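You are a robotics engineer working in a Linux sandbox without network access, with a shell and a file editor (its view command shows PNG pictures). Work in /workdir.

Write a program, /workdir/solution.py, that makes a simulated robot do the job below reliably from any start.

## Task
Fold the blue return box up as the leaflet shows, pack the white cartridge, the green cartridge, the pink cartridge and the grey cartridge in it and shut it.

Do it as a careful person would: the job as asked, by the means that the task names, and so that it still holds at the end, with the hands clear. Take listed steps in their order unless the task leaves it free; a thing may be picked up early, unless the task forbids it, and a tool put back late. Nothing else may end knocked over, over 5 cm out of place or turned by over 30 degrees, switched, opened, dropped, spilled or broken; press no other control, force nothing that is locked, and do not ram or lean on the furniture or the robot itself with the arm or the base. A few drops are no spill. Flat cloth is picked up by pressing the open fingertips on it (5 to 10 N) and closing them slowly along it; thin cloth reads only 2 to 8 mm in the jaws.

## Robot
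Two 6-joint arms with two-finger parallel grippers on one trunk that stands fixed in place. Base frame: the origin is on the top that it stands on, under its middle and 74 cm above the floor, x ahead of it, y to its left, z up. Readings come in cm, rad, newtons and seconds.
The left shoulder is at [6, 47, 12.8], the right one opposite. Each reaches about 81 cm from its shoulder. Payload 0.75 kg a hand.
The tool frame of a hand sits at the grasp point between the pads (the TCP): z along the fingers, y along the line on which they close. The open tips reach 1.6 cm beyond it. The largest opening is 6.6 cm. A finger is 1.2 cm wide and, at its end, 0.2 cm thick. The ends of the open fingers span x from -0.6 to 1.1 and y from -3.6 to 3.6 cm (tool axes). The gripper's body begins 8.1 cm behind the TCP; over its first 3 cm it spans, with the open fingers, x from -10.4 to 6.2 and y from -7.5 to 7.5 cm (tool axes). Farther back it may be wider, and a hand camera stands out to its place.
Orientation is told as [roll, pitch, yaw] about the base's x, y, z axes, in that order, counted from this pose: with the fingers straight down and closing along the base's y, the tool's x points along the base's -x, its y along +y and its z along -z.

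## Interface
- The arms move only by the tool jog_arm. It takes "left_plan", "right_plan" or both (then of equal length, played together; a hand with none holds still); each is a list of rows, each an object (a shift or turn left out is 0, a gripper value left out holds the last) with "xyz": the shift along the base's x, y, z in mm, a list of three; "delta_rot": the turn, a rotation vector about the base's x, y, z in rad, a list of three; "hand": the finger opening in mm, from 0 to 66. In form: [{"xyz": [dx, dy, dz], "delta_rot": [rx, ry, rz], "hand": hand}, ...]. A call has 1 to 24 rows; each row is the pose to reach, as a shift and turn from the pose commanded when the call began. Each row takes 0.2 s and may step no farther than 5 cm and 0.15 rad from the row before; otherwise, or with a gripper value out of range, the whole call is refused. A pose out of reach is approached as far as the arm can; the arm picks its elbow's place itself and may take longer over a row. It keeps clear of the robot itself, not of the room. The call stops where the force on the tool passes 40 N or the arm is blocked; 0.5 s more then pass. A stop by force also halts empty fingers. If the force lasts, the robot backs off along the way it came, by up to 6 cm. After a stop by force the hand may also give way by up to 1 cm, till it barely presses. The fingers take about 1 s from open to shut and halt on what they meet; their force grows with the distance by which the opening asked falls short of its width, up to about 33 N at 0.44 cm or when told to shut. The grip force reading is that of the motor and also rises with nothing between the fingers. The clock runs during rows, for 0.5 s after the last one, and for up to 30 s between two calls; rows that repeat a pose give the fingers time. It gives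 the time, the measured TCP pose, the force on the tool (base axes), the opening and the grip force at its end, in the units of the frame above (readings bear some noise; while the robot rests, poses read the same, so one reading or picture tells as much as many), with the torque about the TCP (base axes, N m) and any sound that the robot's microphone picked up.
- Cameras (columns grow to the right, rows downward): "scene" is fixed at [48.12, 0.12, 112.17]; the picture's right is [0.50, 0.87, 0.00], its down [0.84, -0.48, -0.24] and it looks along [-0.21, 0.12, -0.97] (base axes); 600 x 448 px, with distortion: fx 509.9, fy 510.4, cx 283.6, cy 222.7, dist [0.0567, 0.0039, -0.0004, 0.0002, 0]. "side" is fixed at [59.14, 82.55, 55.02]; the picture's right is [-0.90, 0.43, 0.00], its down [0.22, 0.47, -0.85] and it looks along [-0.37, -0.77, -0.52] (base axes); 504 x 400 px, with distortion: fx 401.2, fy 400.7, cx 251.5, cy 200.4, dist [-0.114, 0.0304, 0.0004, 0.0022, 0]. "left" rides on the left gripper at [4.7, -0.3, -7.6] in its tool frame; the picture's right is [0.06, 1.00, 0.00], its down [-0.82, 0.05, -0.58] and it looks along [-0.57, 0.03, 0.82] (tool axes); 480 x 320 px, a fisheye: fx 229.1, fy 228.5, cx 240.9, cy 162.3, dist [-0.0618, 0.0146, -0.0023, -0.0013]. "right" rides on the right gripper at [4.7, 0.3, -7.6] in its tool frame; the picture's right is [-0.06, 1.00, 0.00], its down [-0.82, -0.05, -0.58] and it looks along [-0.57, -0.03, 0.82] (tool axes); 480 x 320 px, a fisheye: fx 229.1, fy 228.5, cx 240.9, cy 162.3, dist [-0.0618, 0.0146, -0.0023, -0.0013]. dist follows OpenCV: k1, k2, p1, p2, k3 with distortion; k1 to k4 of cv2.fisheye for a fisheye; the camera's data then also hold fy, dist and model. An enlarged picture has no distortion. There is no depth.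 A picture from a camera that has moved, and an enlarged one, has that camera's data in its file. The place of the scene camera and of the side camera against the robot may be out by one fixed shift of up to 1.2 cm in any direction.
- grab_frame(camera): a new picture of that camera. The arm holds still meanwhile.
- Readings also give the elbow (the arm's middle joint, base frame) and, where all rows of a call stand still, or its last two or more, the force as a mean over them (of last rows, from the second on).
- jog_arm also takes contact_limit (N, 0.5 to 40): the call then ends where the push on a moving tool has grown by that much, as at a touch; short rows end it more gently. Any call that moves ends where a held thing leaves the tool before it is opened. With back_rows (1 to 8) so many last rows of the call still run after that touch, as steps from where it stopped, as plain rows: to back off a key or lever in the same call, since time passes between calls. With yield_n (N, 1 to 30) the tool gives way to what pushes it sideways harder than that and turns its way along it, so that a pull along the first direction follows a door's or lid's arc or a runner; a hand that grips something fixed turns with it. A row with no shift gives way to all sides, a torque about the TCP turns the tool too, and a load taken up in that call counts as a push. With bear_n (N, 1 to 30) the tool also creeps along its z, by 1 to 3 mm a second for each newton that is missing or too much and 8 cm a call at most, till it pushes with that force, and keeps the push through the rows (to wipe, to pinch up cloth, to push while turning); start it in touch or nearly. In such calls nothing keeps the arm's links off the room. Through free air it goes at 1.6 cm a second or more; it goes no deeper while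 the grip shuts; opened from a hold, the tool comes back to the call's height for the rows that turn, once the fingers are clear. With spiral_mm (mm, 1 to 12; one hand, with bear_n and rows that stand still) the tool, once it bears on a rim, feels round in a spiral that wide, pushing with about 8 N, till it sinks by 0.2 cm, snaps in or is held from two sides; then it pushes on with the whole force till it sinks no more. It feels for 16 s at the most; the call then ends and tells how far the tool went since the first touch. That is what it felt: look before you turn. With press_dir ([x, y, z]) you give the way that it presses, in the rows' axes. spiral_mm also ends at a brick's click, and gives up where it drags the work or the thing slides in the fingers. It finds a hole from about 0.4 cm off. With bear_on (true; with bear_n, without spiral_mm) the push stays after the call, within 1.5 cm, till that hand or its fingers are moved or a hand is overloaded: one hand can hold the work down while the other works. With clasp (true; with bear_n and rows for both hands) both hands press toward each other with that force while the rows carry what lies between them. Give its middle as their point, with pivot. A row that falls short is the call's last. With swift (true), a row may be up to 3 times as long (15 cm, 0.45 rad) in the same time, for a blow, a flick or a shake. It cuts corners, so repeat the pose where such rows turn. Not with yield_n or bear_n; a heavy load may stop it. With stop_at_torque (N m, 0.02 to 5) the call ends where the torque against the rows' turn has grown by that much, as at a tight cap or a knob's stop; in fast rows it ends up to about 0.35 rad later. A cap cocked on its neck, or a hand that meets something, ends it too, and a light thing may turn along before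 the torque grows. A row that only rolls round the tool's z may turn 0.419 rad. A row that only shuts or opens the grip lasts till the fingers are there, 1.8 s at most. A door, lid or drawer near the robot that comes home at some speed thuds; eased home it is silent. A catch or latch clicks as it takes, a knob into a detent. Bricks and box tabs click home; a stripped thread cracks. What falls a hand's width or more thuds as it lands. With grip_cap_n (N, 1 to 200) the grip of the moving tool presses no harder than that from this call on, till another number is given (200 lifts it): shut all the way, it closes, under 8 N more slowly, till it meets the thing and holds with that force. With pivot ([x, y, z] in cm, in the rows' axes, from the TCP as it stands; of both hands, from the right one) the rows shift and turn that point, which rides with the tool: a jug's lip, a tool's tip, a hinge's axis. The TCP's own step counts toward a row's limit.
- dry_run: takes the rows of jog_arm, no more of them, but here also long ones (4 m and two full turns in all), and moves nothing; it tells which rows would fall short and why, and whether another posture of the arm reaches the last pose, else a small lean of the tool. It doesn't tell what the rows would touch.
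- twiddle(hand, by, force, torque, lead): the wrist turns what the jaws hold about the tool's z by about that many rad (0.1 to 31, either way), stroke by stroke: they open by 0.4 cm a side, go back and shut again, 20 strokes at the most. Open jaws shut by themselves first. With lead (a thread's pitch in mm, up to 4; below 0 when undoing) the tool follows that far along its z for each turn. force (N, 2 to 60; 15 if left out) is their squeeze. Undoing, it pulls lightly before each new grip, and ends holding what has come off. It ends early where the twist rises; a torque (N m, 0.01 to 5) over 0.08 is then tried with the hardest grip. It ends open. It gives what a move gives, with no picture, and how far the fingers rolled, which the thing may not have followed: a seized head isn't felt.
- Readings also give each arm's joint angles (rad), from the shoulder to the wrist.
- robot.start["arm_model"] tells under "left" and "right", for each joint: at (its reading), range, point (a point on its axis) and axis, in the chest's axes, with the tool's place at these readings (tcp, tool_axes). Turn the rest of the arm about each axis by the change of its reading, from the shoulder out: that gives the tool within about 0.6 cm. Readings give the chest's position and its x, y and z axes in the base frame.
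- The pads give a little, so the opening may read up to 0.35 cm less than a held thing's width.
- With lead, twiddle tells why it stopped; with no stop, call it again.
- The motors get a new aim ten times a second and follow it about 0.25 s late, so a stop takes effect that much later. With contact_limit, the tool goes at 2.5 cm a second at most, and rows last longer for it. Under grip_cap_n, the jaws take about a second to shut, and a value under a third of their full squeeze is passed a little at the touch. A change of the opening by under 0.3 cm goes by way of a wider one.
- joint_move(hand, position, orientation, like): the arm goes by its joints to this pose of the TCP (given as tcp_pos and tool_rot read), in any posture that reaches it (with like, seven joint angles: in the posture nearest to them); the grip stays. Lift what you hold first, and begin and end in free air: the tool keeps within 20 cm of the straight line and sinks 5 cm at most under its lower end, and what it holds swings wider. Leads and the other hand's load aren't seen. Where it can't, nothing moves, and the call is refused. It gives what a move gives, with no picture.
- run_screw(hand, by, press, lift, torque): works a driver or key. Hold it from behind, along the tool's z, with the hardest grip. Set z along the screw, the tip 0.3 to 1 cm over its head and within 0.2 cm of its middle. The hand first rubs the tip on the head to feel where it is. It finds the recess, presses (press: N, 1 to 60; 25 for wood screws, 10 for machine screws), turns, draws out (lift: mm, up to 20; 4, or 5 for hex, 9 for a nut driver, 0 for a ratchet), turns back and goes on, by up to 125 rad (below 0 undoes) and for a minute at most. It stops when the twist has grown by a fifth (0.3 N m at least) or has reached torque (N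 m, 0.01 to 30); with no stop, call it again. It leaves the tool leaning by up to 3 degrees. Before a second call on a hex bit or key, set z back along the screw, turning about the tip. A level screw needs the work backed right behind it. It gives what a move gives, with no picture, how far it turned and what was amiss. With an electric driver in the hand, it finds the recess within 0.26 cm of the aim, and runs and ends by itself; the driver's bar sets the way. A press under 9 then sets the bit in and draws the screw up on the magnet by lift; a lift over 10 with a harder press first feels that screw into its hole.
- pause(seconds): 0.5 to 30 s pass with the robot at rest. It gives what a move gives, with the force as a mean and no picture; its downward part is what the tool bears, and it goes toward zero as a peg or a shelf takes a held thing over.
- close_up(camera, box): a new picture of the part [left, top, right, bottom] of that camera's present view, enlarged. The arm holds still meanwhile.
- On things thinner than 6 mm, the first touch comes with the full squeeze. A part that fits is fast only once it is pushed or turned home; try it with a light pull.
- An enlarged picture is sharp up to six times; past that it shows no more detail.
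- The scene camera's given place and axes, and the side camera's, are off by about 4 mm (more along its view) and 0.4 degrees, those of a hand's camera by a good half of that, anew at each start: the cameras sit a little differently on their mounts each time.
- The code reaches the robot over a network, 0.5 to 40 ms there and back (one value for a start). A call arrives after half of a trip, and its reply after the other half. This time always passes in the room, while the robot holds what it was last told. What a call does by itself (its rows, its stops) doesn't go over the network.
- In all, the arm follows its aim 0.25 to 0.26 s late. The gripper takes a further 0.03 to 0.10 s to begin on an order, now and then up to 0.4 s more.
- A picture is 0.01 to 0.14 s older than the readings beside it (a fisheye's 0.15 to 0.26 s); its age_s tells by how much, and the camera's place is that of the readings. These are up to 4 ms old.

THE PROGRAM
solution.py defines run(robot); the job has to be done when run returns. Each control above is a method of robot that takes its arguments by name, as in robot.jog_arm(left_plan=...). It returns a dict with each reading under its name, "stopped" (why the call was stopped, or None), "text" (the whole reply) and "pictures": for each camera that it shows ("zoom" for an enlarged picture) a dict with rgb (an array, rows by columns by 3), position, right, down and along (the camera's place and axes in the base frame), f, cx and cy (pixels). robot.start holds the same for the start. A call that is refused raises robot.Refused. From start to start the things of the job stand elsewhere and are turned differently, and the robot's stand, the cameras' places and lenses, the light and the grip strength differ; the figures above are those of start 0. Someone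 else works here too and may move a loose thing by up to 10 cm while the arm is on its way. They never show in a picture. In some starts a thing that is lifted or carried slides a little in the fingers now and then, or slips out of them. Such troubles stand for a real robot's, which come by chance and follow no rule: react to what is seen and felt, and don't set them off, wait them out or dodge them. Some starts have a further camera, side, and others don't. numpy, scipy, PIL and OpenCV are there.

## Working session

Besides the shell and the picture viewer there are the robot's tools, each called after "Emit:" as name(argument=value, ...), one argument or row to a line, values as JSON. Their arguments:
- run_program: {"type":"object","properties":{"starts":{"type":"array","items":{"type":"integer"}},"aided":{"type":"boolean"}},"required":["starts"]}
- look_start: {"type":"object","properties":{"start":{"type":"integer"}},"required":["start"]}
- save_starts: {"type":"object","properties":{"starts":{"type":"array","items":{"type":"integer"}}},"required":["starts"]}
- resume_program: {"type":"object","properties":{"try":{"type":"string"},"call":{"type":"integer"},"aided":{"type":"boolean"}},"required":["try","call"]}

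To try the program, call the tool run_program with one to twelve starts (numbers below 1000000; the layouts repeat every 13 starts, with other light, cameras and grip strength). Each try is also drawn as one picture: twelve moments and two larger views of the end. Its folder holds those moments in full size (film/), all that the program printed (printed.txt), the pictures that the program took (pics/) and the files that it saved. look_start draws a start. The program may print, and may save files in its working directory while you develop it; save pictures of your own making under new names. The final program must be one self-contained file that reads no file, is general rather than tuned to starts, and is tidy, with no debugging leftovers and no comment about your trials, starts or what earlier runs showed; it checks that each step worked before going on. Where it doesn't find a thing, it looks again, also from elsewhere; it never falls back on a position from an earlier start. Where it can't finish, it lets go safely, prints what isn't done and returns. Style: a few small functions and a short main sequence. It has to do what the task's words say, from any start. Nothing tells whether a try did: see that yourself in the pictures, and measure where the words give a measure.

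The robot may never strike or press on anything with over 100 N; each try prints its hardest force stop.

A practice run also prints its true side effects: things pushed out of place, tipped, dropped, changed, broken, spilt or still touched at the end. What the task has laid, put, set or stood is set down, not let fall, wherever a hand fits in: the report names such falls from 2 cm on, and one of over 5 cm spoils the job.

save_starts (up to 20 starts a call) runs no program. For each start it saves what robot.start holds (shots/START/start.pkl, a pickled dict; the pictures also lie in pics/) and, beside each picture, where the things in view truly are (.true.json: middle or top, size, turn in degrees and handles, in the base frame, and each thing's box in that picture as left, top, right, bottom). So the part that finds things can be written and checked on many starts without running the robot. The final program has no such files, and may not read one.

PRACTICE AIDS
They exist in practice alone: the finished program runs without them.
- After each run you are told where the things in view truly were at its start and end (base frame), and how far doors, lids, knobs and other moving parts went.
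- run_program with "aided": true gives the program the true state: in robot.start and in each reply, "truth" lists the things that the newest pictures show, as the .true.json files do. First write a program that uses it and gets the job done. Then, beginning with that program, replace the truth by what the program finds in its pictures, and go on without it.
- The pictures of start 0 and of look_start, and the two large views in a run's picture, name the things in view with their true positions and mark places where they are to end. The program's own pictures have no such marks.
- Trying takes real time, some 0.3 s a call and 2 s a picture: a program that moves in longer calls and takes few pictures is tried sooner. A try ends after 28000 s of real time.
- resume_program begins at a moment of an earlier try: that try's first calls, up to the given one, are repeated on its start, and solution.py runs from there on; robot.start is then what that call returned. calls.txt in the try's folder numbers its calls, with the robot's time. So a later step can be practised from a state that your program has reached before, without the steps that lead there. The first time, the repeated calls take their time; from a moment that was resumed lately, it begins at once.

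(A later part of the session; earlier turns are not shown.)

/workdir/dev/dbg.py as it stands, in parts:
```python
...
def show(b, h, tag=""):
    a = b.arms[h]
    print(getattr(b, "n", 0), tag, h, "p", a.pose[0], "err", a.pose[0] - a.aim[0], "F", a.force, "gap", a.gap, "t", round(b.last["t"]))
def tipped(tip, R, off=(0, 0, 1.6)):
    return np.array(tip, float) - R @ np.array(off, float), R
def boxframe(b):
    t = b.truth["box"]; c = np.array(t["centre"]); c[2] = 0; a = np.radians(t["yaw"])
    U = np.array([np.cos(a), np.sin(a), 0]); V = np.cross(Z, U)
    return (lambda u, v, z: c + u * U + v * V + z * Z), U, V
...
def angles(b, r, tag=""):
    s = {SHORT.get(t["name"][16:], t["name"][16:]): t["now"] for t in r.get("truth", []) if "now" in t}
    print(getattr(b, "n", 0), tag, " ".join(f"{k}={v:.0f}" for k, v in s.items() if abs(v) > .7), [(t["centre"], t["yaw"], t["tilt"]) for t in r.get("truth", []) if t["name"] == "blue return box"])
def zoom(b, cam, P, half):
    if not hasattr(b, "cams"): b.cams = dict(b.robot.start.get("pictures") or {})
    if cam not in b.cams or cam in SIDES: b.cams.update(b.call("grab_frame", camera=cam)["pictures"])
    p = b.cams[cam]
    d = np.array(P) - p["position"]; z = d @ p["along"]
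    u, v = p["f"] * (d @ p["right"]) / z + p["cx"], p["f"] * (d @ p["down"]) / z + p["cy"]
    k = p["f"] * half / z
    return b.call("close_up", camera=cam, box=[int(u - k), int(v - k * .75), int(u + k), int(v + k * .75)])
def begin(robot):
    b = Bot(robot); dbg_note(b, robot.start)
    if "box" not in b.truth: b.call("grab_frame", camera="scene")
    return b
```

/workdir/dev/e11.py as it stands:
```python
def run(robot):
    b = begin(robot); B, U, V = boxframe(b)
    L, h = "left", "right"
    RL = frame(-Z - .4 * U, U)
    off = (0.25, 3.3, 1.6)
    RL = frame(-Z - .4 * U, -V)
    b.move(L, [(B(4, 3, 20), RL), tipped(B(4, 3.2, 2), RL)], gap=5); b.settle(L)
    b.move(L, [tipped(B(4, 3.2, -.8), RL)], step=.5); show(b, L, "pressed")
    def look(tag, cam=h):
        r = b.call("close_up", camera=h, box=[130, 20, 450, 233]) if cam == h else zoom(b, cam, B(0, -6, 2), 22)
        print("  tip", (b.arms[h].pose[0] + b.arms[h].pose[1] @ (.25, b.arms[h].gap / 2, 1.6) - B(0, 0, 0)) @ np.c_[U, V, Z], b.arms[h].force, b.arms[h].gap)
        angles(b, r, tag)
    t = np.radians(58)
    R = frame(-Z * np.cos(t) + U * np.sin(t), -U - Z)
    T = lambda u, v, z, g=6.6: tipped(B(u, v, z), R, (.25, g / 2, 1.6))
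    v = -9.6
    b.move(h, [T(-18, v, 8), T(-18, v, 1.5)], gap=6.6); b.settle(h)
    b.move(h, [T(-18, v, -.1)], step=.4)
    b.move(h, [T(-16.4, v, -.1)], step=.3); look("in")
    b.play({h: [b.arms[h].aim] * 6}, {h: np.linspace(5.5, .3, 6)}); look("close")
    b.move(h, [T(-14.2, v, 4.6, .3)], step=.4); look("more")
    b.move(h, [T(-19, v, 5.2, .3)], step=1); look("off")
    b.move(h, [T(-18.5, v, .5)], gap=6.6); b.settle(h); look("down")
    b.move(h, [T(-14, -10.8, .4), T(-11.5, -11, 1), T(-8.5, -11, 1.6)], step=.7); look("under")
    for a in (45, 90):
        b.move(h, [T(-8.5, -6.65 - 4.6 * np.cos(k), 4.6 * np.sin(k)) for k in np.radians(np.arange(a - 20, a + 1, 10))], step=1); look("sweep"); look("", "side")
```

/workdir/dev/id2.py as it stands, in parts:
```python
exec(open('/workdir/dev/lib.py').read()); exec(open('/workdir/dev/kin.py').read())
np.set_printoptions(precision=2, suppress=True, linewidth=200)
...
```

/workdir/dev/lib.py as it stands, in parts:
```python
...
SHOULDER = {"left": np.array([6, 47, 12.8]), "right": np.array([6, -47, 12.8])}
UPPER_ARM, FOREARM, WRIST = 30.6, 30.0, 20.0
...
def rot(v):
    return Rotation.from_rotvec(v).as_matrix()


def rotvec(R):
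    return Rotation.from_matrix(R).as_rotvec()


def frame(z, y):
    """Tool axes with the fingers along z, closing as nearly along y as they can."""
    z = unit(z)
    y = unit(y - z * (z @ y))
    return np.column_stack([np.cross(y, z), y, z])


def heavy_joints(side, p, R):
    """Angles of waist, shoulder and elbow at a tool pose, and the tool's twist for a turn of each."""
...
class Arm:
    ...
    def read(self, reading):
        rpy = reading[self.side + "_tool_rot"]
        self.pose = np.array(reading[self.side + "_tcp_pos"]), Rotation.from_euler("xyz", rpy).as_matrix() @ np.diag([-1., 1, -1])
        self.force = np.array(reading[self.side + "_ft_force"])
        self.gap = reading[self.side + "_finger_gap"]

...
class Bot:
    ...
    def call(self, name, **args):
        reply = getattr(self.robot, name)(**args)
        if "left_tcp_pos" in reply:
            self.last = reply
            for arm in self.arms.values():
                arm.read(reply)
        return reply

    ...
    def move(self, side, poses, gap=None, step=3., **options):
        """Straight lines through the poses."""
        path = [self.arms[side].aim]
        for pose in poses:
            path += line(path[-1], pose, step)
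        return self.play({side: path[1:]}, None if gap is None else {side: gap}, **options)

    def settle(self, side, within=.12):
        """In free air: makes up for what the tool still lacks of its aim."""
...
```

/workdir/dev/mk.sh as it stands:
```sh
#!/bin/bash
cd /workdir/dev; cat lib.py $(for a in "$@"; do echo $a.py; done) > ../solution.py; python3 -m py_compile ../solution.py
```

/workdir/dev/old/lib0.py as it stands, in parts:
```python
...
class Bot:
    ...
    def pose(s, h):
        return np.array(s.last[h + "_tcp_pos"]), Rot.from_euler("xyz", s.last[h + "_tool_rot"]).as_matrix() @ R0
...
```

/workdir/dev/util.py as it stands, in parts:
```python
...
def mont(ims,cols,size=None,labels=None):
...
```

View /workdir/view/a.png

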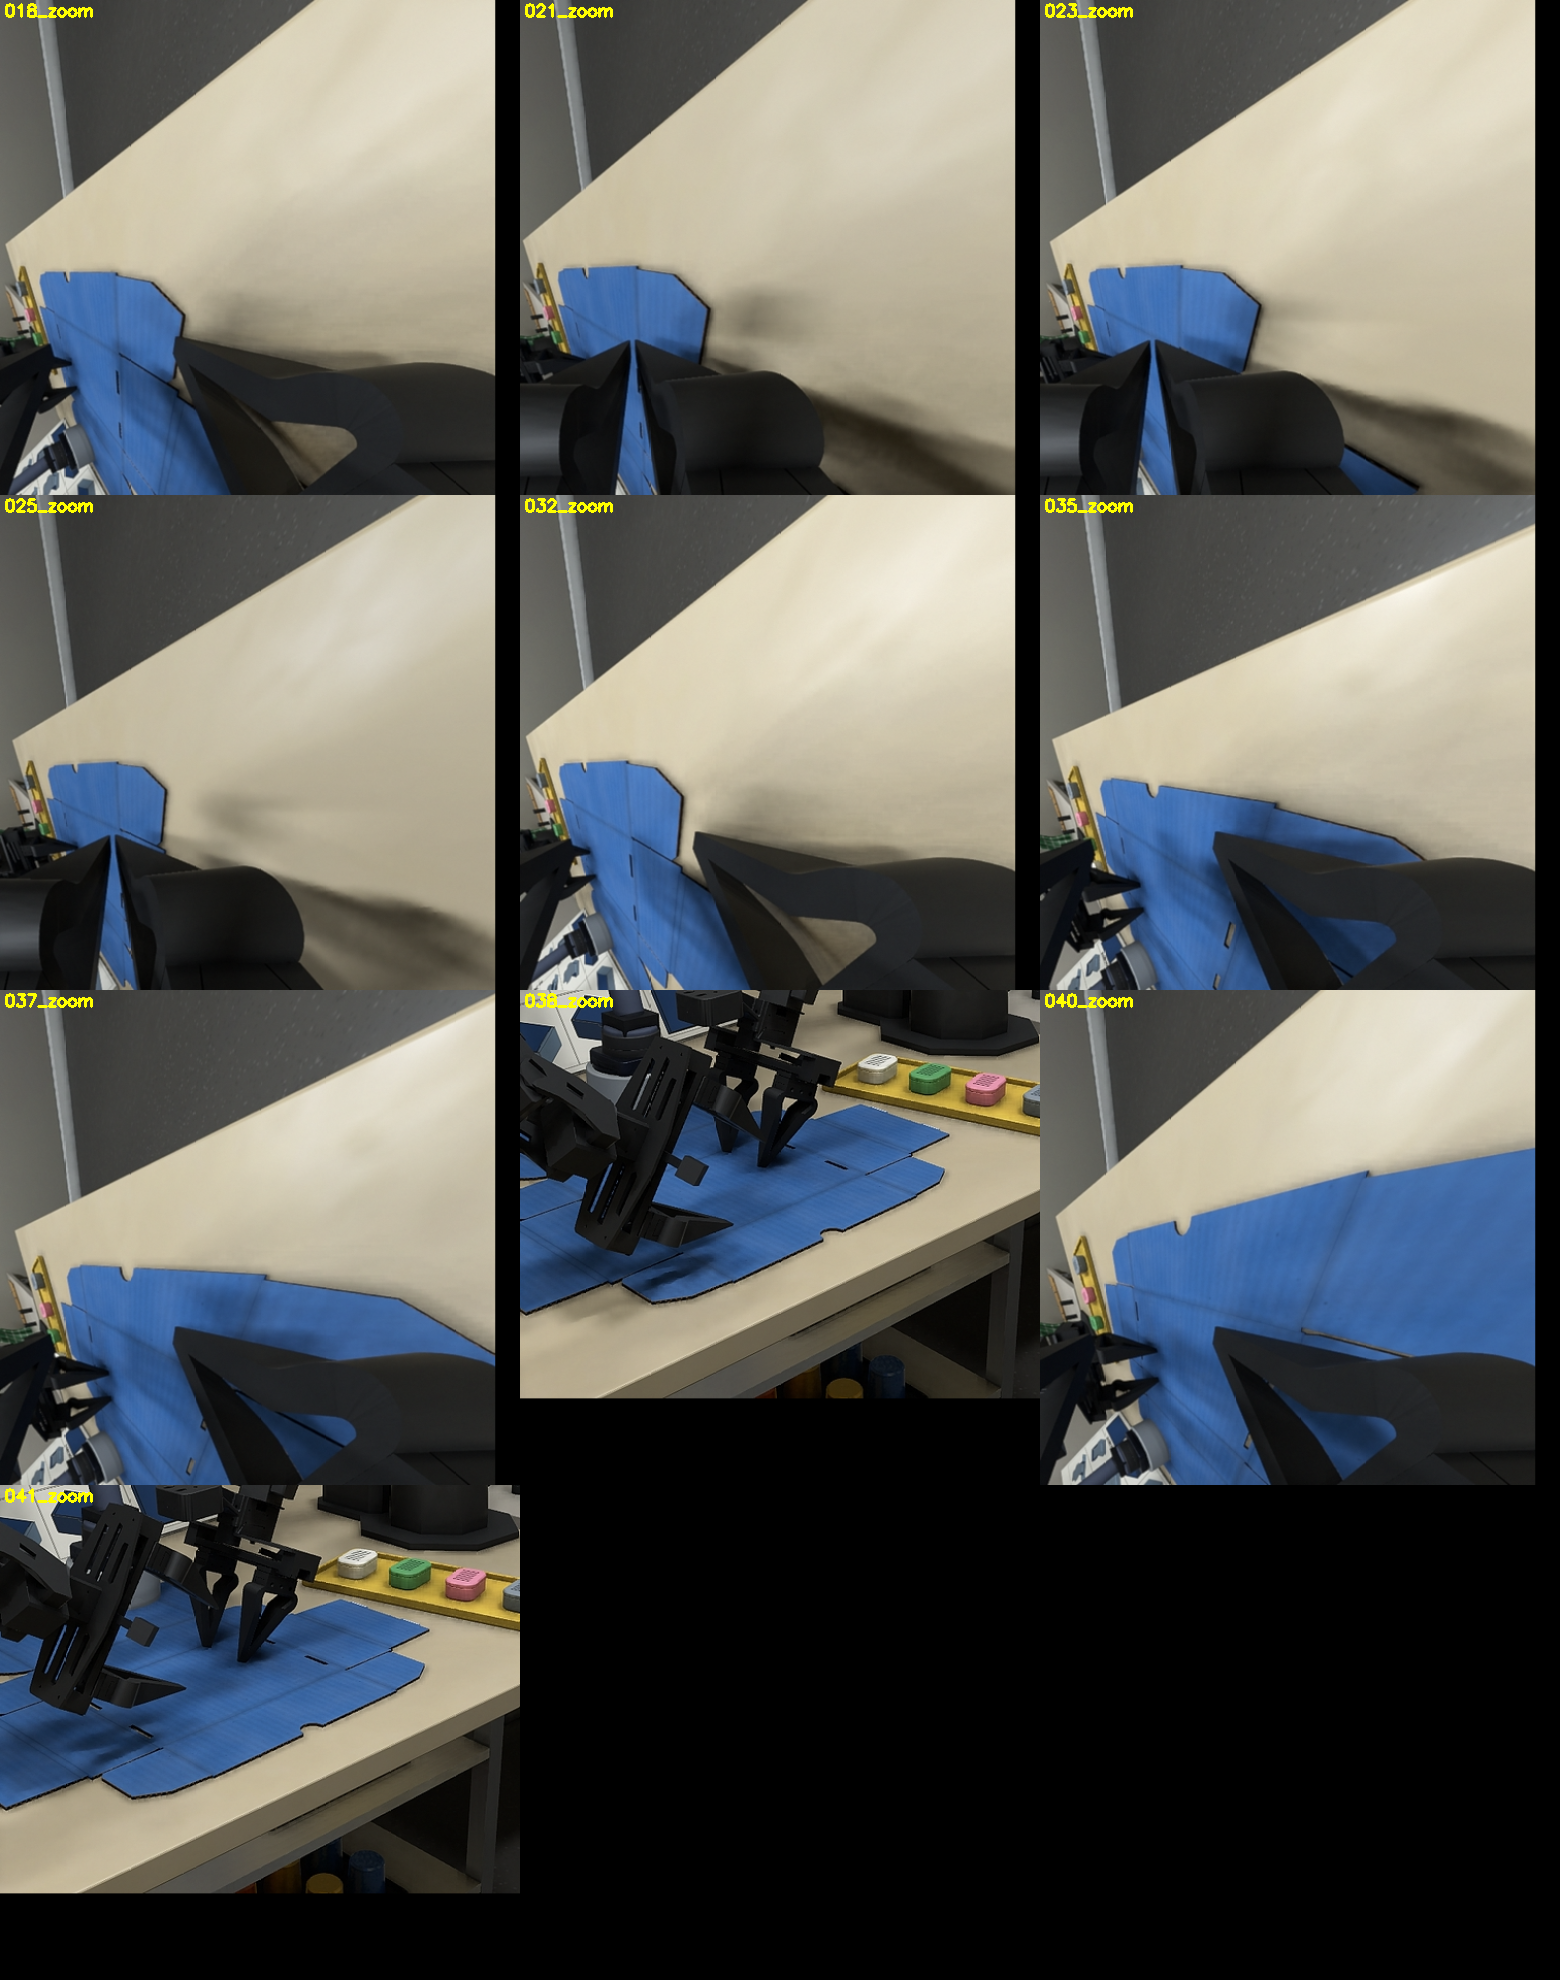

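```bash
cd /workdir; python3 - <<'E'
s=open('dev/e11.py').read()
s=s.replace('show(b, L, "pressed")','show(b, L, "pressed"); b.call("grab_frame", camera="scene"); B, U, V = boxframe(b)')
s=s.replace("T(-18, v, -.1)","T(-17.8, v, -.5)").replace("T(-16.4, v, -.1)","T(-16.4, v, -.5)")
s=s.replace('b.move(h, [T(-14.2, v, 4.6, .3)], step=.4)','b.move(h, [T(-14.0, v, 4.4, .3)], step=.4)')
open('dev/e11.py','w').write(s)
E
dev/mk.sh dbg e11
```

```text
(no output)
```

Emit:
run_program(
  starts=[1],
  aided=true,
)

```text
start 1: the program ran to its end; ended at 44 s after 36 calls; force stops 0; side effects: filter box is still touched; filter box left front ear is still touched; picture: runs/015_start1/film.png
truly, at the start (base frame, cm): blue return box middle [24.1, -5.6, 0.2], turned 91.0 degrees; white cartridge middle [12.6, 25.0, 1.5], turned -71.0 degrees; blue return box inside top [23.7, -5.6, 0.3], turned 91.0 degrees; green cartridge middle [19.0, 26.8, 1.5], turned -77.0 degrees; pink cartridge middle [25.5, 28.7, 1.5], turned -71.0 degrees; grey cartridge middle [31.9, 30.5, 1.5], turned -77.0 degrees; blue return box left inner wall middle [24.7, -26.5, 0.2], turned to 0.0 degrees (shut 90.0, open 0.0); small filter tray middle [22.3, 27.8, 0.6], turned -74.0 degrees; blue return box left wall top middle [24.6, -23.0, 0.2], turned to 0.0 degrees (shut 90.0, open 0.0); blue return box left front ear middle [34.1, -18.8, 0.2], turned to -0.0 degrees (shut 90.0, open 0.0); blue return box left outer wall middle [24.5, -19.6, 0.2], turned to 0.0 degrees (shut 90.0, open 0.0); blue return box right inner wall middle [23.6, 15.4, 0.2], turned to 0.0 degrees (shut 90.0, open 0.0); blue return box left back ear middle [14.8, -19.3, 0.2], turned to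 0.0 degrees (shut 90.0, open 0.0); blue return box right wall top middle [23.7, 11.9, 0.2], turned to 0.0 degrees (shut 90.0, open 0.0); blue return box right front ear middle [33.5, 8.2, 0.2], turned to -0.0 degrees (shut 90.0, open 0.0)
truly, at the end (base frame, cm): blue return box middle [24.6, -5.6, 0.2], turned 95.0 degrees; white cartridge middle [12.6, 25.0, 1.5], turned -71.0 degrees; blue return box inside top [24.2, -5.7, 0.3], turned 95.0 degrees; green cartridge middle [19.0, 26.8, 1.5], turned -77.0 degrees; pink cartridge middle [25.5, 28.7, 1.5], turned -71.0 degrees; grey cartridge middle [31.9, 30.5, 1.5], turned -77.0 degrees; blue return box left front ear middle [35.1, -16.1, 3.1], turned to 74.1 degrees (shut 90.0, open 0.0); blue return box back wall middle [14.8, -6.4, 0.2], turned to 0.0 degrees (shut 90.0, open 0.0); blue return box right outer wall middle [23.5, 8.3, 0.2], turned to 0.0 degrees (shut 90.0, open 0.0); blue return box right back ear middle [13.9, 7.0, 0.2], turned to 0.0 degrees (shut 90.0, open 0.0); blue return box left outer wall middle [25.7, -19.6, 0.2], turned to 0.0 degrees (shut 90.0, open 0.0); blue return box front wall middle [34.4, -4.8, 0.2], turned to 0.4 degrees (shut 90.0, open 0.0); blue return box left wall top middle [26.0, -23.1, 0.2], turned to -0.0 degrees (shut 90.0, open 0.0); blue return box right wall top middle [23.2, 11.8, 0.2], turned to -0.0 degrees (shut 90.0, open 0.0); blue return box left inner wall middle [26.3, -26.5, 0.2], turned to -0.0 degrees (shut 90.0, open 0.0); blue return box right front ear middle [33.2, 8.6, 0.2], turned to 0.0 degrees (shut 90.0, open 0.0)
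truly, parts that move: blue return box left inner wall turns from 90 (shut) to 0 (open) degrees: 0 at the start, 0 to 0 on the way, -0 at the end; blue return box left wall top turns from 90 (shut) to 0 (open) degrees: 0 at the start, 0 to 0 on the way, -0 at the end; blue return box left front ear turns from 90 (shut) to 0 (open) degrees: -0 at the start, -0 to 113.6 on the way, 74.1 at the end; blue return box left outer wall turns from 90 (shut) to 0 (open) degrees: 0 at the start, 0 to 0 on the way, 0 at the end; blue return box right inner wall turns from 90 (shut) to 0 (open) degrees: 0 at the start, 0 to 0 on the way, -0 at the end; blue return box left back ear turns from 90 (shut) to 0 (open) degrees: 0 at the start, 0 to 0 on the way, 0 at the end; blue return box right wall top turns from 90 (shut) to 0 (open) degrees: 0 at the start, 0 to 0 on the way, -0 at the end; blue return box right front ear turns from 90 (shut) to 0 (open) degrees: -0 at the start, -0 to -0 on the way, 0 at the end
6 pressed left p [20.89 -1.2   2.22] err [ 0.07 -0.14  1.53] F [ 0.4  0.9 18. ] gap 5.02 t 11
  tip [-16.75  -9.71   0.  ] [-7.2 -8.4  3.8] 6.58
16 in  [([24.2, -6.0, 0.2], 91.0, 0)]
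  tip [-15.43 -10.44   2.44] [ -2.9 -13.5   4.2] 0.36
18 close fe-=23 [([24.4, -5.7, 0.2], 93.0, 0)]
  tip [-13.95  -9.55   4.36] [ 0.2 -0.2 -7. ] 0.34
20 more fe-=14 F=1 [([24.4, -5.7, 0.2], 93.0, 0)]
  tip [-18.96  -9.52   5.24] [ 8.5  2.9 -6.3] 0.34
22 off fe-=14 F=1 [([24.4, -5.7, 0.2], 93.0, 0)]
  tip [-18.48  -9.64   0.52] [-3.7 -2.5  3.4] 6.56
28 down fe-=14 F=1 [([24.4, -5.8, 0.2], 93.0, 0)]
  tip [ -9.03 -11.11   1.3 ] [-8.5 -9.9  2.7] 6.57
30 under fe-=114 F=1 [([24.6, -5.6, 0.2], 95.0, 0)]
  tip [-8.6  -9.97  2.86] [12.   3.2 -6.5] 6.54
32 sweep fe-=110 F=2 [([24.6, -5.6, 0.2], 95.0, 0)]
  tip [-8.6  -9.97  2.86] [12.   3.2 -6.5] 6.54
33  fe-=110 F=2 [([24.6, -5.6, 0.2], 95.0, 0)]
  tip [-8.63 -6.62  4.44] [ 9.9  4.2 -5.5] 6.55
35 sweep fe-=76 [([24.6, -5.6, 0.2], 95.0, 0)]
  tip [-8.63 -6.62  4.44] [ 9.9  4.2 -5.5] 6.55
36  fe-=75 [([24.6, -5.6, 0.2], 95.0, 0)]
```

```bash
cd /workdir; tail -5 runs/015_start1/calls.txt | cut -c1-150; cat > dev/e12.py <<'E'
def run(robot):
    b = begin(robot); b.call("grab_frame", camera="scene"); B, U, V = boxframe(b)
    L, h = "left", "right"
    def look(tag):
        r = b.call("close_up", camera=h, box=[130, 20, 450, 233])
        angles(b, r, tag)
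    R = b.arms[h].pose[1]
    T = lambda u, v, z, g=.1: tipped(B(u, v, z), R, (.25, g / 2, 1.6))
    b.move(h, [T(-14, -4, 12, 6.6)], gap=6.6); look("free")
    t = np.radians(35); R = frame(-Z * np.cos(t) + U * np.sin(t), -U - Z)
    b.move(h, [T(-17, -9.8, 12)], gap=.1); b.settle(h); look("free")
    arc = lambda a, r=4.5: T(-10.47 - r * np.cos(np.radians(a)), -9.8, .15 + r * np.sin(np.radians(a)))
    for top in (130, 150, 170):
        b.move(h, [T(-17, -9.8, 4)] + [arc(a) for a in range(60, top + 1, 10)], step=1); look("at %d" % top)
        b.move(h, [arc(a) for a in range(top, 50, -10)] + [T(-17, -9.8, 4)], step=1); look("free")
    b.call("pause", seconds=20); look("later")
E
dev/mk.sh dbg e12
```

```text
32 42.6 s close_up
33 42.7 s close_up
34 44.0 s jog_arm
35 44.1 s close_up
36 44.1 s close_up
```

Emit:
resume_program(
  try="runs/015_start1",
  call=34,
  aided=true,
)

```text
start 1: the program ran to its end; ended at 93 s after 23 calls; force stops 0; side effects: filter box is still touched; picture: runs/016_start1/film.png
truly, at the start (base frame, cm): blue return box middle [24.1, -5.6, 0.2], turned 91.0 degrees; white cartridge middle [12.6, 25.0, 1.5], turned -71.0 degrees; blue return box inside top [23.7, -5.6, 0.3], turned 91.0 degrees; green cartridge middle [19.0, 26.8, 1.5], turned -77.0 degrees; pink cartridge middle [25.5, 28.7, 1.5], turned -71.0 degrees; grey cartridge middle [31.9, 30.5, 1.5], turned -77.0 degrees; blue return box left inner wall middle [24.7, -26.5, 0.2], turned to 0.0 degrees (shut 90.0, open 0.0); small filter tray middle [22.3, 27.8, 0.6], turned -74.0 degrees; blue return box left wall top middle [24.6, -23.0, 0.2], turned to 0.0 degrees (shut 90.0, open 0.0); blue return box left front ear middle [34.1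, -18.8, 0.2], turned to -0.0 degrees (shut 90.0, open 0.0); blue return box left outer wall middle [24.5, -19.6, 0.2], turned to 0.0 degrees (shut 90.0, open 0.0); blue return box right inner wall middle [23.6, 15.4, 0.2], turned to 0.0 degrees (shut 90.0, open 0.0); blue return box left back ear middle [14.8, -19.3, 0.2], turned to 0.0 degrees (shut 90.0, open 0.0); blue return box right wall top middle [23.7, 11.9, 0.2], turned to 0.0 degrees (shut 90.0, open 0.0); blue return box right front ear middle [33.5, 8.2, 0.2], turned to -0.0 degrees (shut 90.0, open 0.0)
truly, at the end (base frame, cm): blue return box middle [24.6, -5.7, 0.2], turned 95.0 degrees; white cartridge middle [12.6, 25.0, 1.5], turned -71.0 degrees; blue return box inside top [24.2, -5.7, 0.3], turned 95.0 degrees; green cartridge middle [19.0, 26.8, 1.5], turned -77.0 degrees; pink cartridge middle [25.5, 28.7, 1.5], turned -71.0 degrees; grey cartridge middle [31.9, 30.5, 1.5], turned -77.0 degrees; blue return box back wall middle [14.8, -6.5, 0.2], turned to 0.0 degrees (shut 90.0, open 0.0); blue return box left front ear middle [35.2, -15.9, 3.1], turned to 78.9 degrees (shut 90.0, open 0.0); blue return box right outer wall middle [23.5, 8.3, 0.2], turned to 0.0 degrees (shut 90.0, open 0.0); blue return box right back ear middle [13.9, 7.0, 0.2], turned to 0.0 degrees (shut 90.0, open 0.0); blue return box left inner wall middle [26.3, -26.6, 0.2], turned to -0.0 degrees (shut 90.0, open 0.0); blue return box left wall top middle [26.0, -23.1, 0.2], turned to -0.0 degrees (shut 90.0, open 0.0); blue return box left outer wall middle [25.8, -19.7, 0.2], turned to 0.0 degrees (shut 90.0, open 0.0); blue return box right wall top middle [23.2, 11.7, 0.2], turned to -0.0 degrees (shut 90.0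, open 0.0); blue return box front wall middle [34.4, -4.9, 0.2], turned to -0.0 degrees (shut 90.0, open 0.0); blue return box right front ear middle [33.2, 8.5, 0.2], turned to 0.0 degrees (shut 90.0, open 0.0)
truly, parts that move: blue return box left inner wall turns from 90 (shut) to 0 (open) degrees: 0 at the start, 0 to 0 on the way, -0 at the end; blue return box left wall top turns from 90 (shut) to 0 (open) degrees: 0 at the start, 0 to 0 on the way, -0 at the end; blue return box left front ear turns from 90 (shut) to 0 (open) degrees: -0 at the start, -0 to 154.2 on the way, 78.9 at the end; blue return box left outer wall turns from 90 (shut) to 0 (open) degrees: 0 at the start, 0 to 0 on the way, 0 at the end; blue return box right inner wall turns from 90 (shut) to 0 (open) degrees: 0 at the start, 0 to 0 on the way, -0 at the end; blue return box left back ear turns from 90 (shut) to 0 (open) degrees: 0 at the start, 0 to 0 on the way, 0 at the end; blue return box right wall top turns from 90 (shut) to 0 (open) degrees: 0 at the start, 0 to 0 on the way, -0 at the end; blue return box right front ear turns from 90 (shut) to 0 (open) degrees: -0 at the start, -0 to -0 on the way, 0 at the end
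3 free fe-=58 [([24.6, -5.6, 0.2], 95.0, 0)]
9 free fe-=58 [([24.6, -5.6, 0.2], 95.0, 0)]
11 at 130 fe-=108 [([24.6, -5.7, 0.2], 95.0, 0)]
13 free fe-=59 [([24.6, -5.7, 0.2], 95.0, 0)]
15 at 150 fe-=127 [([24.6, -5.7, 0.2], 95.0, 0)]
17 free fe-=65 [([24.6, -5.7, 0.2], 95.0, 0)]
19 at 170 fe-=154 [([24.6, -5.7, 0.2], 95.0, 0)]
21 free fe-=79 [([24.6, -5.7, 0.2], 95.0, 0)]
23 later fe-=79 [([24.6, -5.7, 0.2], 95.0, 0)]
```

```bash
cd /workdir; ls runs/016_start1/pics | grep png | tr '\n' ' '; python3 - <<'E'
import cv2,glob,sys
sys.path.insert(0,'dev')
from util import mont
fs=sorted(glob.glob('runs/016_start1/pics/*zoom.png'))
fs=[fs[-7],fs[-5],fs[-3]]
cv2.imwrite('view/a.png',mont([cv2.imread(f) for f in fs],3,400,[f[-12:-4] for f in fs]))
E
```

```text
043_scene.png 045_zoom.png 052_zoom.png 054_zoom.png 057_zoom.png 059_zoom.png 062_zoom.png 064_zoom.png 067_zoom.png 070_zoom.png 
```

View /workdir/view/a.png

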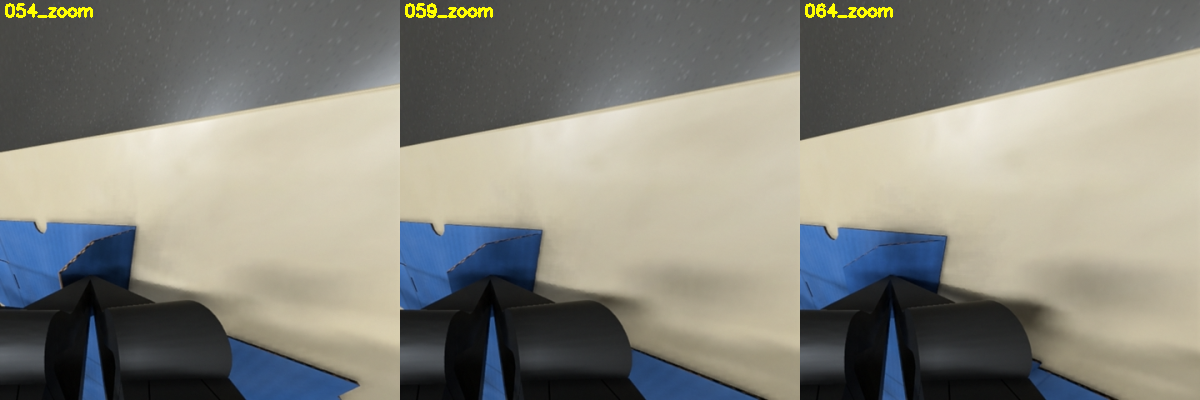

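```bash
cd /workdir; cat >> dev/dbg.py <<'E'
_play = Bot.play
VERBOSE = [False]
def dbg_play(s, paths, gaps=None, **kw):
    r = _play(s, paths, gaps, **kw)
    if VERBOSE[0]:
        for h in paths:
            a = s.arms[h]; print("   ", s.n, h[0], "err", a.pose[0] - paths[h][-1][0], np.degrees(rotvec(a.pose[1] @ paths[h][-1][1].T)).round(1), "drag", a.drag, "sag", a.sag[:3], "F", a.force)
    return r
Bot.play = dbg_play
E
sed -i 's/    L, h = "left", "right"/    L, h = "left", "right"; VERBOSE[0] = True/; s/for top in (130, 150, 170)/for top in (130, 170)/; /pause/d' dev/e12.py; dev/mk.sh dbg e12
```

```text
(no output)
```

Emit:
resume_program(
  try="runs/015_start1",
  call=34,
  aided=true,
)

```text
start 1: the program ran to its end; ended at 65 s after 17 calls; force stops 0; side effects: filter box is still touched; picture: runs/017_start1/film.png
truly, at the start (base frame, cm): blue return box middle [24.1, -5.6, 0.2], turned 91.0 degrees; white cartridge middle [12.6, 25.0, 1.5], turned -71.0 degrees; blue return box inside top [23.7, -5.6, 0.3], turned 91.0 degrees; green cartridge middle [19.0, 26.8, 1.5], turned -77.0 degrees; pink cartridge middle [25.5, 28.7, 1.5], turned -71.0 degrees; grey cartridge middle [31.9, 30.5, 1.5], turned -77.0 degrees; blue return box left inner wall middle [24.7, -26.5, 0.2], turned to 0.0 degrees (shut 90.0, open 0.0); small filter tray middle [22.3, 27.8, 0.6], turned -74.0 degrees; blue return box left wall top middle [24.6, -23.0, 0.2], turned to 0.0 degrees (shut 90.0, open 0.0); blue return box left front ear middle [34.1, -18.8, 0.2], turned to -0.0 degrees (shut 90.0, open 0.0); blue return box left outer wall middle [24.5, -19.6, 0.2], turned to 0.0 degrees (shut 90.0, open 0.0); blue return box right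 inner wall middle [23.6, 15.4, 0.2], turned to 0.0 degrees (shut 90.0, open 0.0); blue return box left back ear middle [14.8, -19.3, 0.2], turned to 0.0 degrees (shut 90.0, open 0.0); blue return box right wall top middle [23.7, 11.9, 0.2], turned to 0.0 degrees (shut 90.0, open 0.0); blue return box right front ear middle [33.5, 8.2, 0.2], turned to -0.0 degrees (shut 90.0, open 0.0)
truly, at the end (base frame, cm): blue return box middle [24.6, -5.7, 0.2], turned 95.0 degrees; white cartridge middle [12.6, 25.0, 1.5], turned -71.0 degrees; blue return box inside top [24.2, -5.7, 0.3], turned 95.0 degrees; green cartridge middle [19.0, 26.8, 1.5], turned -77.0 degrees; pink cartridge middle [25.5, 28.7, 1.5], turned -71.0 degrees; grey cartridge middle [31.9, 30.5, 1.5], turned -77.0 degrees; blue return box back wall middle [14.8, -6.5, 0.2], turned to 0.0 degrees (shut 90.0, open 0.0); blue return box left front ear middle [35.3, -17.1, 2.6], turned to 53.2 degrees (shut 90.0, open 0.0); blue return box right outer wall middle [23.5, 8.3, 0.2], turned to 0.0 degrees (shut 90.0, open 0.0); blue return box right back ear middle [13.9, 7.0, 0.2], turned to 0.0 degrees (shut 90.0, open 0.0); blue return box left inner wall middle [26.3, -26.5, 0.2], turned to -0.0 degrees (shut 90.0, open 0.0); blue return box left wall top middle [26.0, -23.1, 0.2], turned to -0.0 degrees (shut 90.0, open 0.0); blue return box left outer wall middle [25.8, -19.6, 0.2], turned to 0.0 degrees (shut 90.0, open 0.0); blue return box right wall top middle [23.2, 11.8, 0.2], turned to -0.0 degrees (shut 90.0, open 0.0); blue return box front wall middle [34.4, -4.9, 0.2], turned to 0.0 degrees (shut 90.0, open 0.0); blue return box right front ear middle [33.2, 8.6, 0.2], turned to 0.0 degrees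 (shut 90.0, open 0.0)
truly, parts that move: blue return box left inner wall turns from 90 (shut) to 0 (open) degrees: 0 at the start, 0 to 0 on the way, -0 at the end; blue return box left wall top turns from 90 (shut) to 0 (open) degrees: 0 at the start, 0 to 0 on the way, -0 at the end; blue return box left front ear turns from 90 (shut) to 0 (open) degrees: -0 at the start, -0 to 99.6 on the way, 53.2 at the end; blue return box left outer wall turns from 90 (shut) to 0 (open) degrees: 0 at the start, 0 to 0 on the way, 0 at the end; blue return box right inner wall turns from 90 (shut) to 0 (open) degrees: 0 at the start, 0 to 0 on the way, -0 at the end; blue return box left back ear turns from 90 (shut) to 0 (open) degrees: 0 at the start, 0 to 0 on the way, 0 at the end; blue return box right wall top turns from 90 (shut) to 0 (open) degrees: 0 at the start, 0 to 0 on the way, -0 at the end; blue return box right front ear turns from 90 (shut) to 0 (open) degrees: -0 at the start, -0 to -0 on the way, 0 at the end
    2 r err [-0.11  0.22  0.3 ] [ 0.2 -0.5 -0.1] drag [-1.    1.    0.72] sag [0. 0. 0.] F [-0.7  2.  -6.1]
3 free fe-=58 [([24.6, -5.6, 0.2], 95.0, 0)]
    4 r err [-0.98  0.62  0.48] [ 3.9 -0.2  0. ] drag [-1. -1.  1.] sag [0. 0. 0.] F [-10.4  -2.5  -2.7]
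    5 r err [-0.74  0.38  0.25] [ 3.2 -0.2  0. ] drag [-0.33 -1.    1.  ] sag [ 0.98 -0.62 -0.5 ] F [-11.4  -1.8  -2.7]
    6 r err [-0.51  0.24  0.13] [ 2.6 -0.4  0.2] drag [ 1. -1.  1.] sag [ 1.72 -1.   -0.77] F [-10.9  -3.6  -2.5]
    7 r err [-0.34  0.11 -0.03] [ 2.3 -0.1  0.2] drag [ 1. -1.  1.] sag [ 2.23 -1.23 -0.91] F [-11.5  -3.4  -1.7]
    8 r err [-0.29 -0.03 -0.03] [ 2.  -0.5  0.7] drag [ 1. -1.  1.] sag [ 2.57 -1.33 -0.89] F [-10.7  -3.6  -2.5]
9 free fe-=58 [([24.6, -5.6, 0.2], 95.0, 0)]
    10 r err [ 0.2  -2.52  0.64] [-0.   0.2  0. ] drag [ 1. -1.  1.] sag [ 2.86 -1.3  -0.87] F [-10.1  -8.8   1. ]
11 at 130 fe-=100 [([24.6, -5.7, 0.2], 95.0, 0)]
    12 r err [ 0.32 -2.3   0.86] [ 0.5  0.2 -0.4] drag [-1.  1. -1.] sag [ 2.86 -1.3  -0.87] F [11.   5.5 -4.6]
13 free fe-=58 [([24.6, -5.7, 0.2], 95.0, 0)]
    14 r err [ 0.13 -2.43  0.76] [ 0.3 -0.1  0.2] drag [ 1.   -1.    0.76] sag [ 2.86 -1.3  -0.87] F [-3.9 -5.   3.3]
15 at 170 fe-=55 [([24.6, -5.7, 0.2], 95.0, 0)]
    16 r err [ 0.27 -2.29  0.81] [ 0.5 -0.1 -0.4] drag [-1.  1. -1.] sag [ 2.86 -1.3  -0.87] F [11.1  5.  -4.2]
17 free fe-=53 [([24.6, -5.7, 0.2], 95.0, 0)]
```

```bash
cd /workdir; cat > dev/e13.py <<'E'
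def run(robot):
    b = begin(robot); b.call("grab_frame", camera="scene"); B, U, V = boxframe(b)
    L, h = "left", "right"; VERBOSE[0] = True
    R = b.arms[h].pose[1]
    T = lambda u, v, z, g=.1: tipped(B(u, v, z), R, (.25, g / 2, 1.6))
    b.move(h, [T(-14, -4, 12, 6.6)], gap=6.6); print(b.last["right_joint angles"])
    t = np.radians(35); R = frame(-Z * np.cos(t) + U * np.sin(t), -U - Z)
    b.move(h, [T(-17, -9.8, 12)], gap=.1); print(b.last["text"])
    b.move(h, [T(-17, -9.8, 8)], gap=.1); print(b.last["right_joint angles"])
    r = b.call("dry_run", right_plan=[{"xyz": [0, 0, 40]}, {"xyz": [0, 0, 80]}]); print(r["text"])
E
dev/mk.sh dbg e13
```

```text
(no output)
```

Emit:
resume_program(
  try="runs/015_start1",
  call=34,
  aided=true,
)

```text
start 1: the program ran to its end; ended at 48 s after 5 calls; force stops 0; side effects: filter box is still touched; picture: runs/018_start1/film.png
truly, at the start (base frame, cm): blue return box middle [24.1, -5.6, 0.2], turned 91.0 degrees; white cartridge middle [12.6, 25.0, 1.5], turned -71.0 degrees; blue return box inside top [23.7, -5.6, 0.3], turned 91.0 degrees; green cartridge middle [19.0, 26.8, 1.5], turned -77.0 degrees; pink cartridge middle [25.5, 28.7, 1.5], turned -71.0 degrees; grey cartridge middle [31.9, 30.5, 1.5], turned -77.0 degrees; blue return box left inner wall middle [24.7, -26.5, 0.2], turned to 0.0 degrees (shut 90.0, open 0.0); small filter tray middle [22.3, 27.8, 0.6], turned -74.0 degrees; blue return box left wall top middle [24.6, -23.0, 0.2], turned to 0.0 degrees (shut 90.0, open 0.0); blue return box left front ear middle [34.1, -18.8, 0.2], turned to -0.0 degrees (shut 90.0, open 0.0); blue return box left outer wall middle [24.5, -19.6, 0.2], turned to 0.0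 degrees (shut 90.0, open 0.0); blue return box right inner wall middle [23.6, 15.4, 0.2], turned to 0.0 degrees (shut 90.0, open 0.0); blue return box left back ear middle [14.8, -19.3, 0.2], turned to 0.0 degrees (shut 90.0, open 0.0); blue return box right wall top middle [23.7, 11.9, 0.2], turned to 0.0 degrees (shut 90.0, open 0.0); blue return box right front ear middle [33.5, 8.2, 0.2], turned to -0.0 degrees (shut 90.0, open 0.0)
truly, at the end (base frame, cm): blue return box middle [24.6, -5.6, 0.2], turned 95.0 degrees; white cartridge middle [12.6, 25.0, 1.5], turned -71.0 degrees; blue return box inside top [24.2, -5.7, 0.3], turned 95.0 degrees; green cartridge middle [19.0, 26.8, 1.5], turned -77.0 degrees; pink cartridge middle [25.5, 28.7, 1.5], turned -71.0 degrees; grey cartridge middle [31.9, 30.5, 1.5], turned -77.0 degrees; blue return box back wall middle [14.8, -6.4, 0.2], turned to 0.0 degrees (shut 90.0, open 0.0); blue return box left front ear middle [35.2, -16.9, 2.7], turned to 58.3 degrees (shut 90.0, open 0.0); blue return box right outer wall middle [23.5, 8.3, 0.2], turned to 0.0 degrees (shut 90.0, open 0.0); blue return box right back ear middle [13.9, 7.0, 0.2], turned to 0.0 degrees (shut 90.0, open 0.0); blue return box right wall top middle [23.2, 11.8, 0.2], turned to -0.0 degrees (shut 90.0, open 0.0); blue return box left wall top middle [26.0, -23.1, 0.2], turned to -0.0 degrees (shut 90.0, open 0.0); blue return box left outer wall middle [25.7, -19.6, 0.2], turned to 0.0 degrees (shut 90.0, open 0.0); blue return box left inner wall middle [26.3, -26.5, 0.2], turned to -0.0 degrees (shut 90.0, open 0.0); blue return box front wall middle [34.4, -4.8, 0.2], turned to 0.3 degrees (shut 90.0, open 0.0); blue return box right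 front ear middle [33.2, 8.6, 0.2], turned to 0.0 degrees (shut 90.0, open 0.0)
truly, parts that move: blue return box left inner wall turns from 90 (shut) to 0 (open) degrees: 0 at the start, 0 to 0 on the way, -0 at the end; blue return box left wall top turns from 90 (shut) to 0 (open) degrees: 0 at the start, 0 to 0 on the way, -0 at the end; blue return box left front ear turns from 90 (shut) to 0 (open) degrees: -0 at the start, -0 to 77.7 on the way, 58.3 at the end; blue return box left outer wall turns from 90 (shut) to 0 (open) degrees: 0 at the start, 0 to 0 on the way, 0 at the end; blue return box right inner wall turns from 90 (shut) to 0 (open) degrees: 0 at the start, 0 to 0 on the way, -0 at the end; blue return box left back ear turns from 90 (shut) to 0 (open) degrees: 0 at the start, 0 to 0 on the way, 0 at the end; blue return box right wall top turns from 90 (shut) to 0 (open) degrees: 0 at the start, 0 to 0 on the way, -0 at the end; blue return box right front ear turns from 90 (shut) to 0 (open) degrees: -0 at the start, -0 to -0 on the way, 0 at the end
    2 r err [-0.11  0.22  0.3 ] [ 0.2 -0.5 -0.1] drag [-1.    1.    0.72] sag [0. 0. 0.] F [-0.7  2.  -6.1]
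[0.452, -0.148, 0.0, 2.313, 1.265, 0.932, 2.766]
    3 r err [-0.98  0.62  0.53] [ 3.7 -0.4  0. ] drag [-1. -1.  1.] sag [0. 0. 0.] F [-10.9  -3.7  -3.1]
t: 46.6
left_tcp_pos: [21.03, -1.19, 2.23]
left_tool_rot: [-0.002, -0.403, -1.546]
left_ft_force: [-0.7, 4.3, 16.5]
left_wrist_torque: [0.28, 0.39, -0.14]
left_finger_gap: 5.04
left_finger_force: 0.4
left_joint angles: [1.218, 0.44, 0.0, 1.726, 0.225, 0.604, -0.49]
left_elbow: [12.23, 30.09, 37.19]
right_tcp_pos: [34.69, -21.96, 13.87]
right_tool_rot: [-0.675, 0.012, -3.054]
right_ft_force: [-10.9, -3.7, -3.1]
right_wrist_torque: [0.06, -0.24, -0.21]
right_finger_gap: 0.02
right_finger_force: 26.3
right_joint angles: [0.401, -0.021, 0.0, 2.058, 0.773, 1.009, 3.056]
right_elbow: [10.97, -44.95, 42.84]
right hand out of reach, approached as far as the arm can: row 4 (row 4: joint 6 at its end (1 is at the shoulder); short by 0.8 cm and 0.052 rad)
right joints allow a turn about the tool's z of: [0.0, -6.109]
chest position: [0.0, 0.0, 12.8]
chest axes: [[1.0, 0.0, 0.0001], [0.0, 1.0, 0.0], [-0.0001, 0.0, 1.0]]
    4 r err [-0.95  0.58  0.63] [ 3.7 -0.2  0.1] drag [-1. -1. -1.] sag [0. 0. 0.] F [ 2.2 -0.1  5.1]
[0.4, 0.051, 0.0, 2.121, 0.84, 0.923, 2.939]
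right hand would fall short: row 2 (row 2: joint 6 at its end (1 is at the shoulder); short by 3.6 cm and 0.0 rad; another posture of the arm reaches the last pose)
```

```bash
cd /workdir
cat > dev/ik.py <<'E'
exec(open('/workdir/dev/lib.py').read())
np.set_printoptions(precision=2, suppress=True, linewidth=200)
LIM=np.array([[-3.054,3.054],[-1.815,1.2217],[.035,3.107],[-3.054,3.054],[-1.8326,2.199],[-3.054,3.054]])
def ik(side,p,R,flip=False):
    """joint angles as the robot reads them (6)"""
    (az,lift,bend),_=heavy_joints(side,p,R)
    s=1 if side=='right' else -1
    el=lift+bend-np.pi          # forearm elevation
    out=np.array([np.cos(az),np.sin(az),0]); n=np.cross(Z,out)
    f=np.cos(el)*out+np.sin(el)*Z; dn=np.cross(n,f)   # dn: below the forearm
    z=R[:,2]
    q5=np.arccos(np.clip(z@f,-1,1)); q4=np.arctan2(z@n,z@dn)
    if flip: q5=-q5; q4=q4-np.pi*np.sign(q4)
    Q=rot(f*q4); n2=Q@n; x0=rot(n2*q5)@Q@dn
    q6=np.arctan2(np.cross(x0,R[:,0])@z,x0@R[:,0])
    return np.array([s*az,np.pi/2-lift-.1974,np.pi-bend-.1974*0,s*q4,q5,s*q6])
def far(side,p,R): return np.linalg.norm(p-WRIST*R[:,2]-SHOULDER[side])
def track(side,path,flip):
    qs=[ik(side,*path[0],flip)]
    for P in path[1:]:
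        c=[ik(side,*P,f) for f in (False,True)]
        for q in c: q[[3,5]]+=2*np.pi*np.round((qs[-1]-q)[[3,5]]/2/np.pi)
        qs.append(min(c,key=lambda q:np.abs(q-qs[-1]).sum()))
    return np.array(qs)
def report(side,path,tag=''):
    d=[far(side,*P) for P in path]
    s=f'{tag} reach {min(d):.0f}..{max(d):.0f}'
    for flip in (False,True):
        q=track(side,path,flip); bad=((q<LIM[:,0]+.1)|(q>LIM[:,1]-.1)).any(0)
        s+=f" | {'BAD'+str(np.nonzero(bad)[0]) if bad.any() else 'ok'} q4 {q[:,3].min():.1f}..{q[:,3].max():.1f} q5 {q[:,4].min():.2f}..{q[:,4].max():.2f} q6 {q[:,5].min():.1f}..{q[:,5].max():.1f}"
    print(s)
def box(x,y,yaw):
    a=np.radians(yaw); U=np.array([np.cos(a),np.sin(a),0]); V=np.cross(Z,U); c=np.array([x,y,0.])
    return (lambda u,v,z:c+u*U+v*V+z*Z),U,V
if __name__=='__main__':
    P=lambda rpy:Rotation.from_euler('xyz',rpy).as_matrix()@np.diag([-1.,1,-1])
    print(ik('left',np.array([21.03,-1.19,2.23]),P([-0.002,-0.403,-1.546])),[1.218,0.44,1.726,0.225,0.604,-0.49])
    print(ik('right',np.array([34.69,-21.96,13.87]),P([-0.675,0.012,-3.054])),[0.401,-0.021,2.058,0.773,1.009,3.056])
    print(ik('right',np.array([39.57,-46.96,20.44]),P([0,0.012,0.003])),[0.0,-0.066,1.73,0.0,1.492,-0.003])
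    print(ik('left',np.array([32.72,41.5,31.62]),P([0.002,0.007,0.0])),[0.204,-0.243,1.536,0.0,1.857,0.204])
E
python3 dev/ik.py
```

```text
[ 1.22  0.44  1.53  0.23  0.61 -0.49] [1.218, 0.44, 1.726, 0.225, 0.604, -0.49]
[ 0.4  -0.02  1.86  0.77  1.01  3.06] [0.401, -0.021, 2.058, 0.773, 1.009, 3.056]
[ 0.   -0.07  1.53 -0.    1.49 -0.  ] [0.0, -0.066, 1.73, 0.0, 1.492, -0.003]
[ 0.2  -0.24  1.34 -0.    1.86  0.2 ] [0.204, -0.243, 1.536, 0.0, 1.857, 0.204]
```

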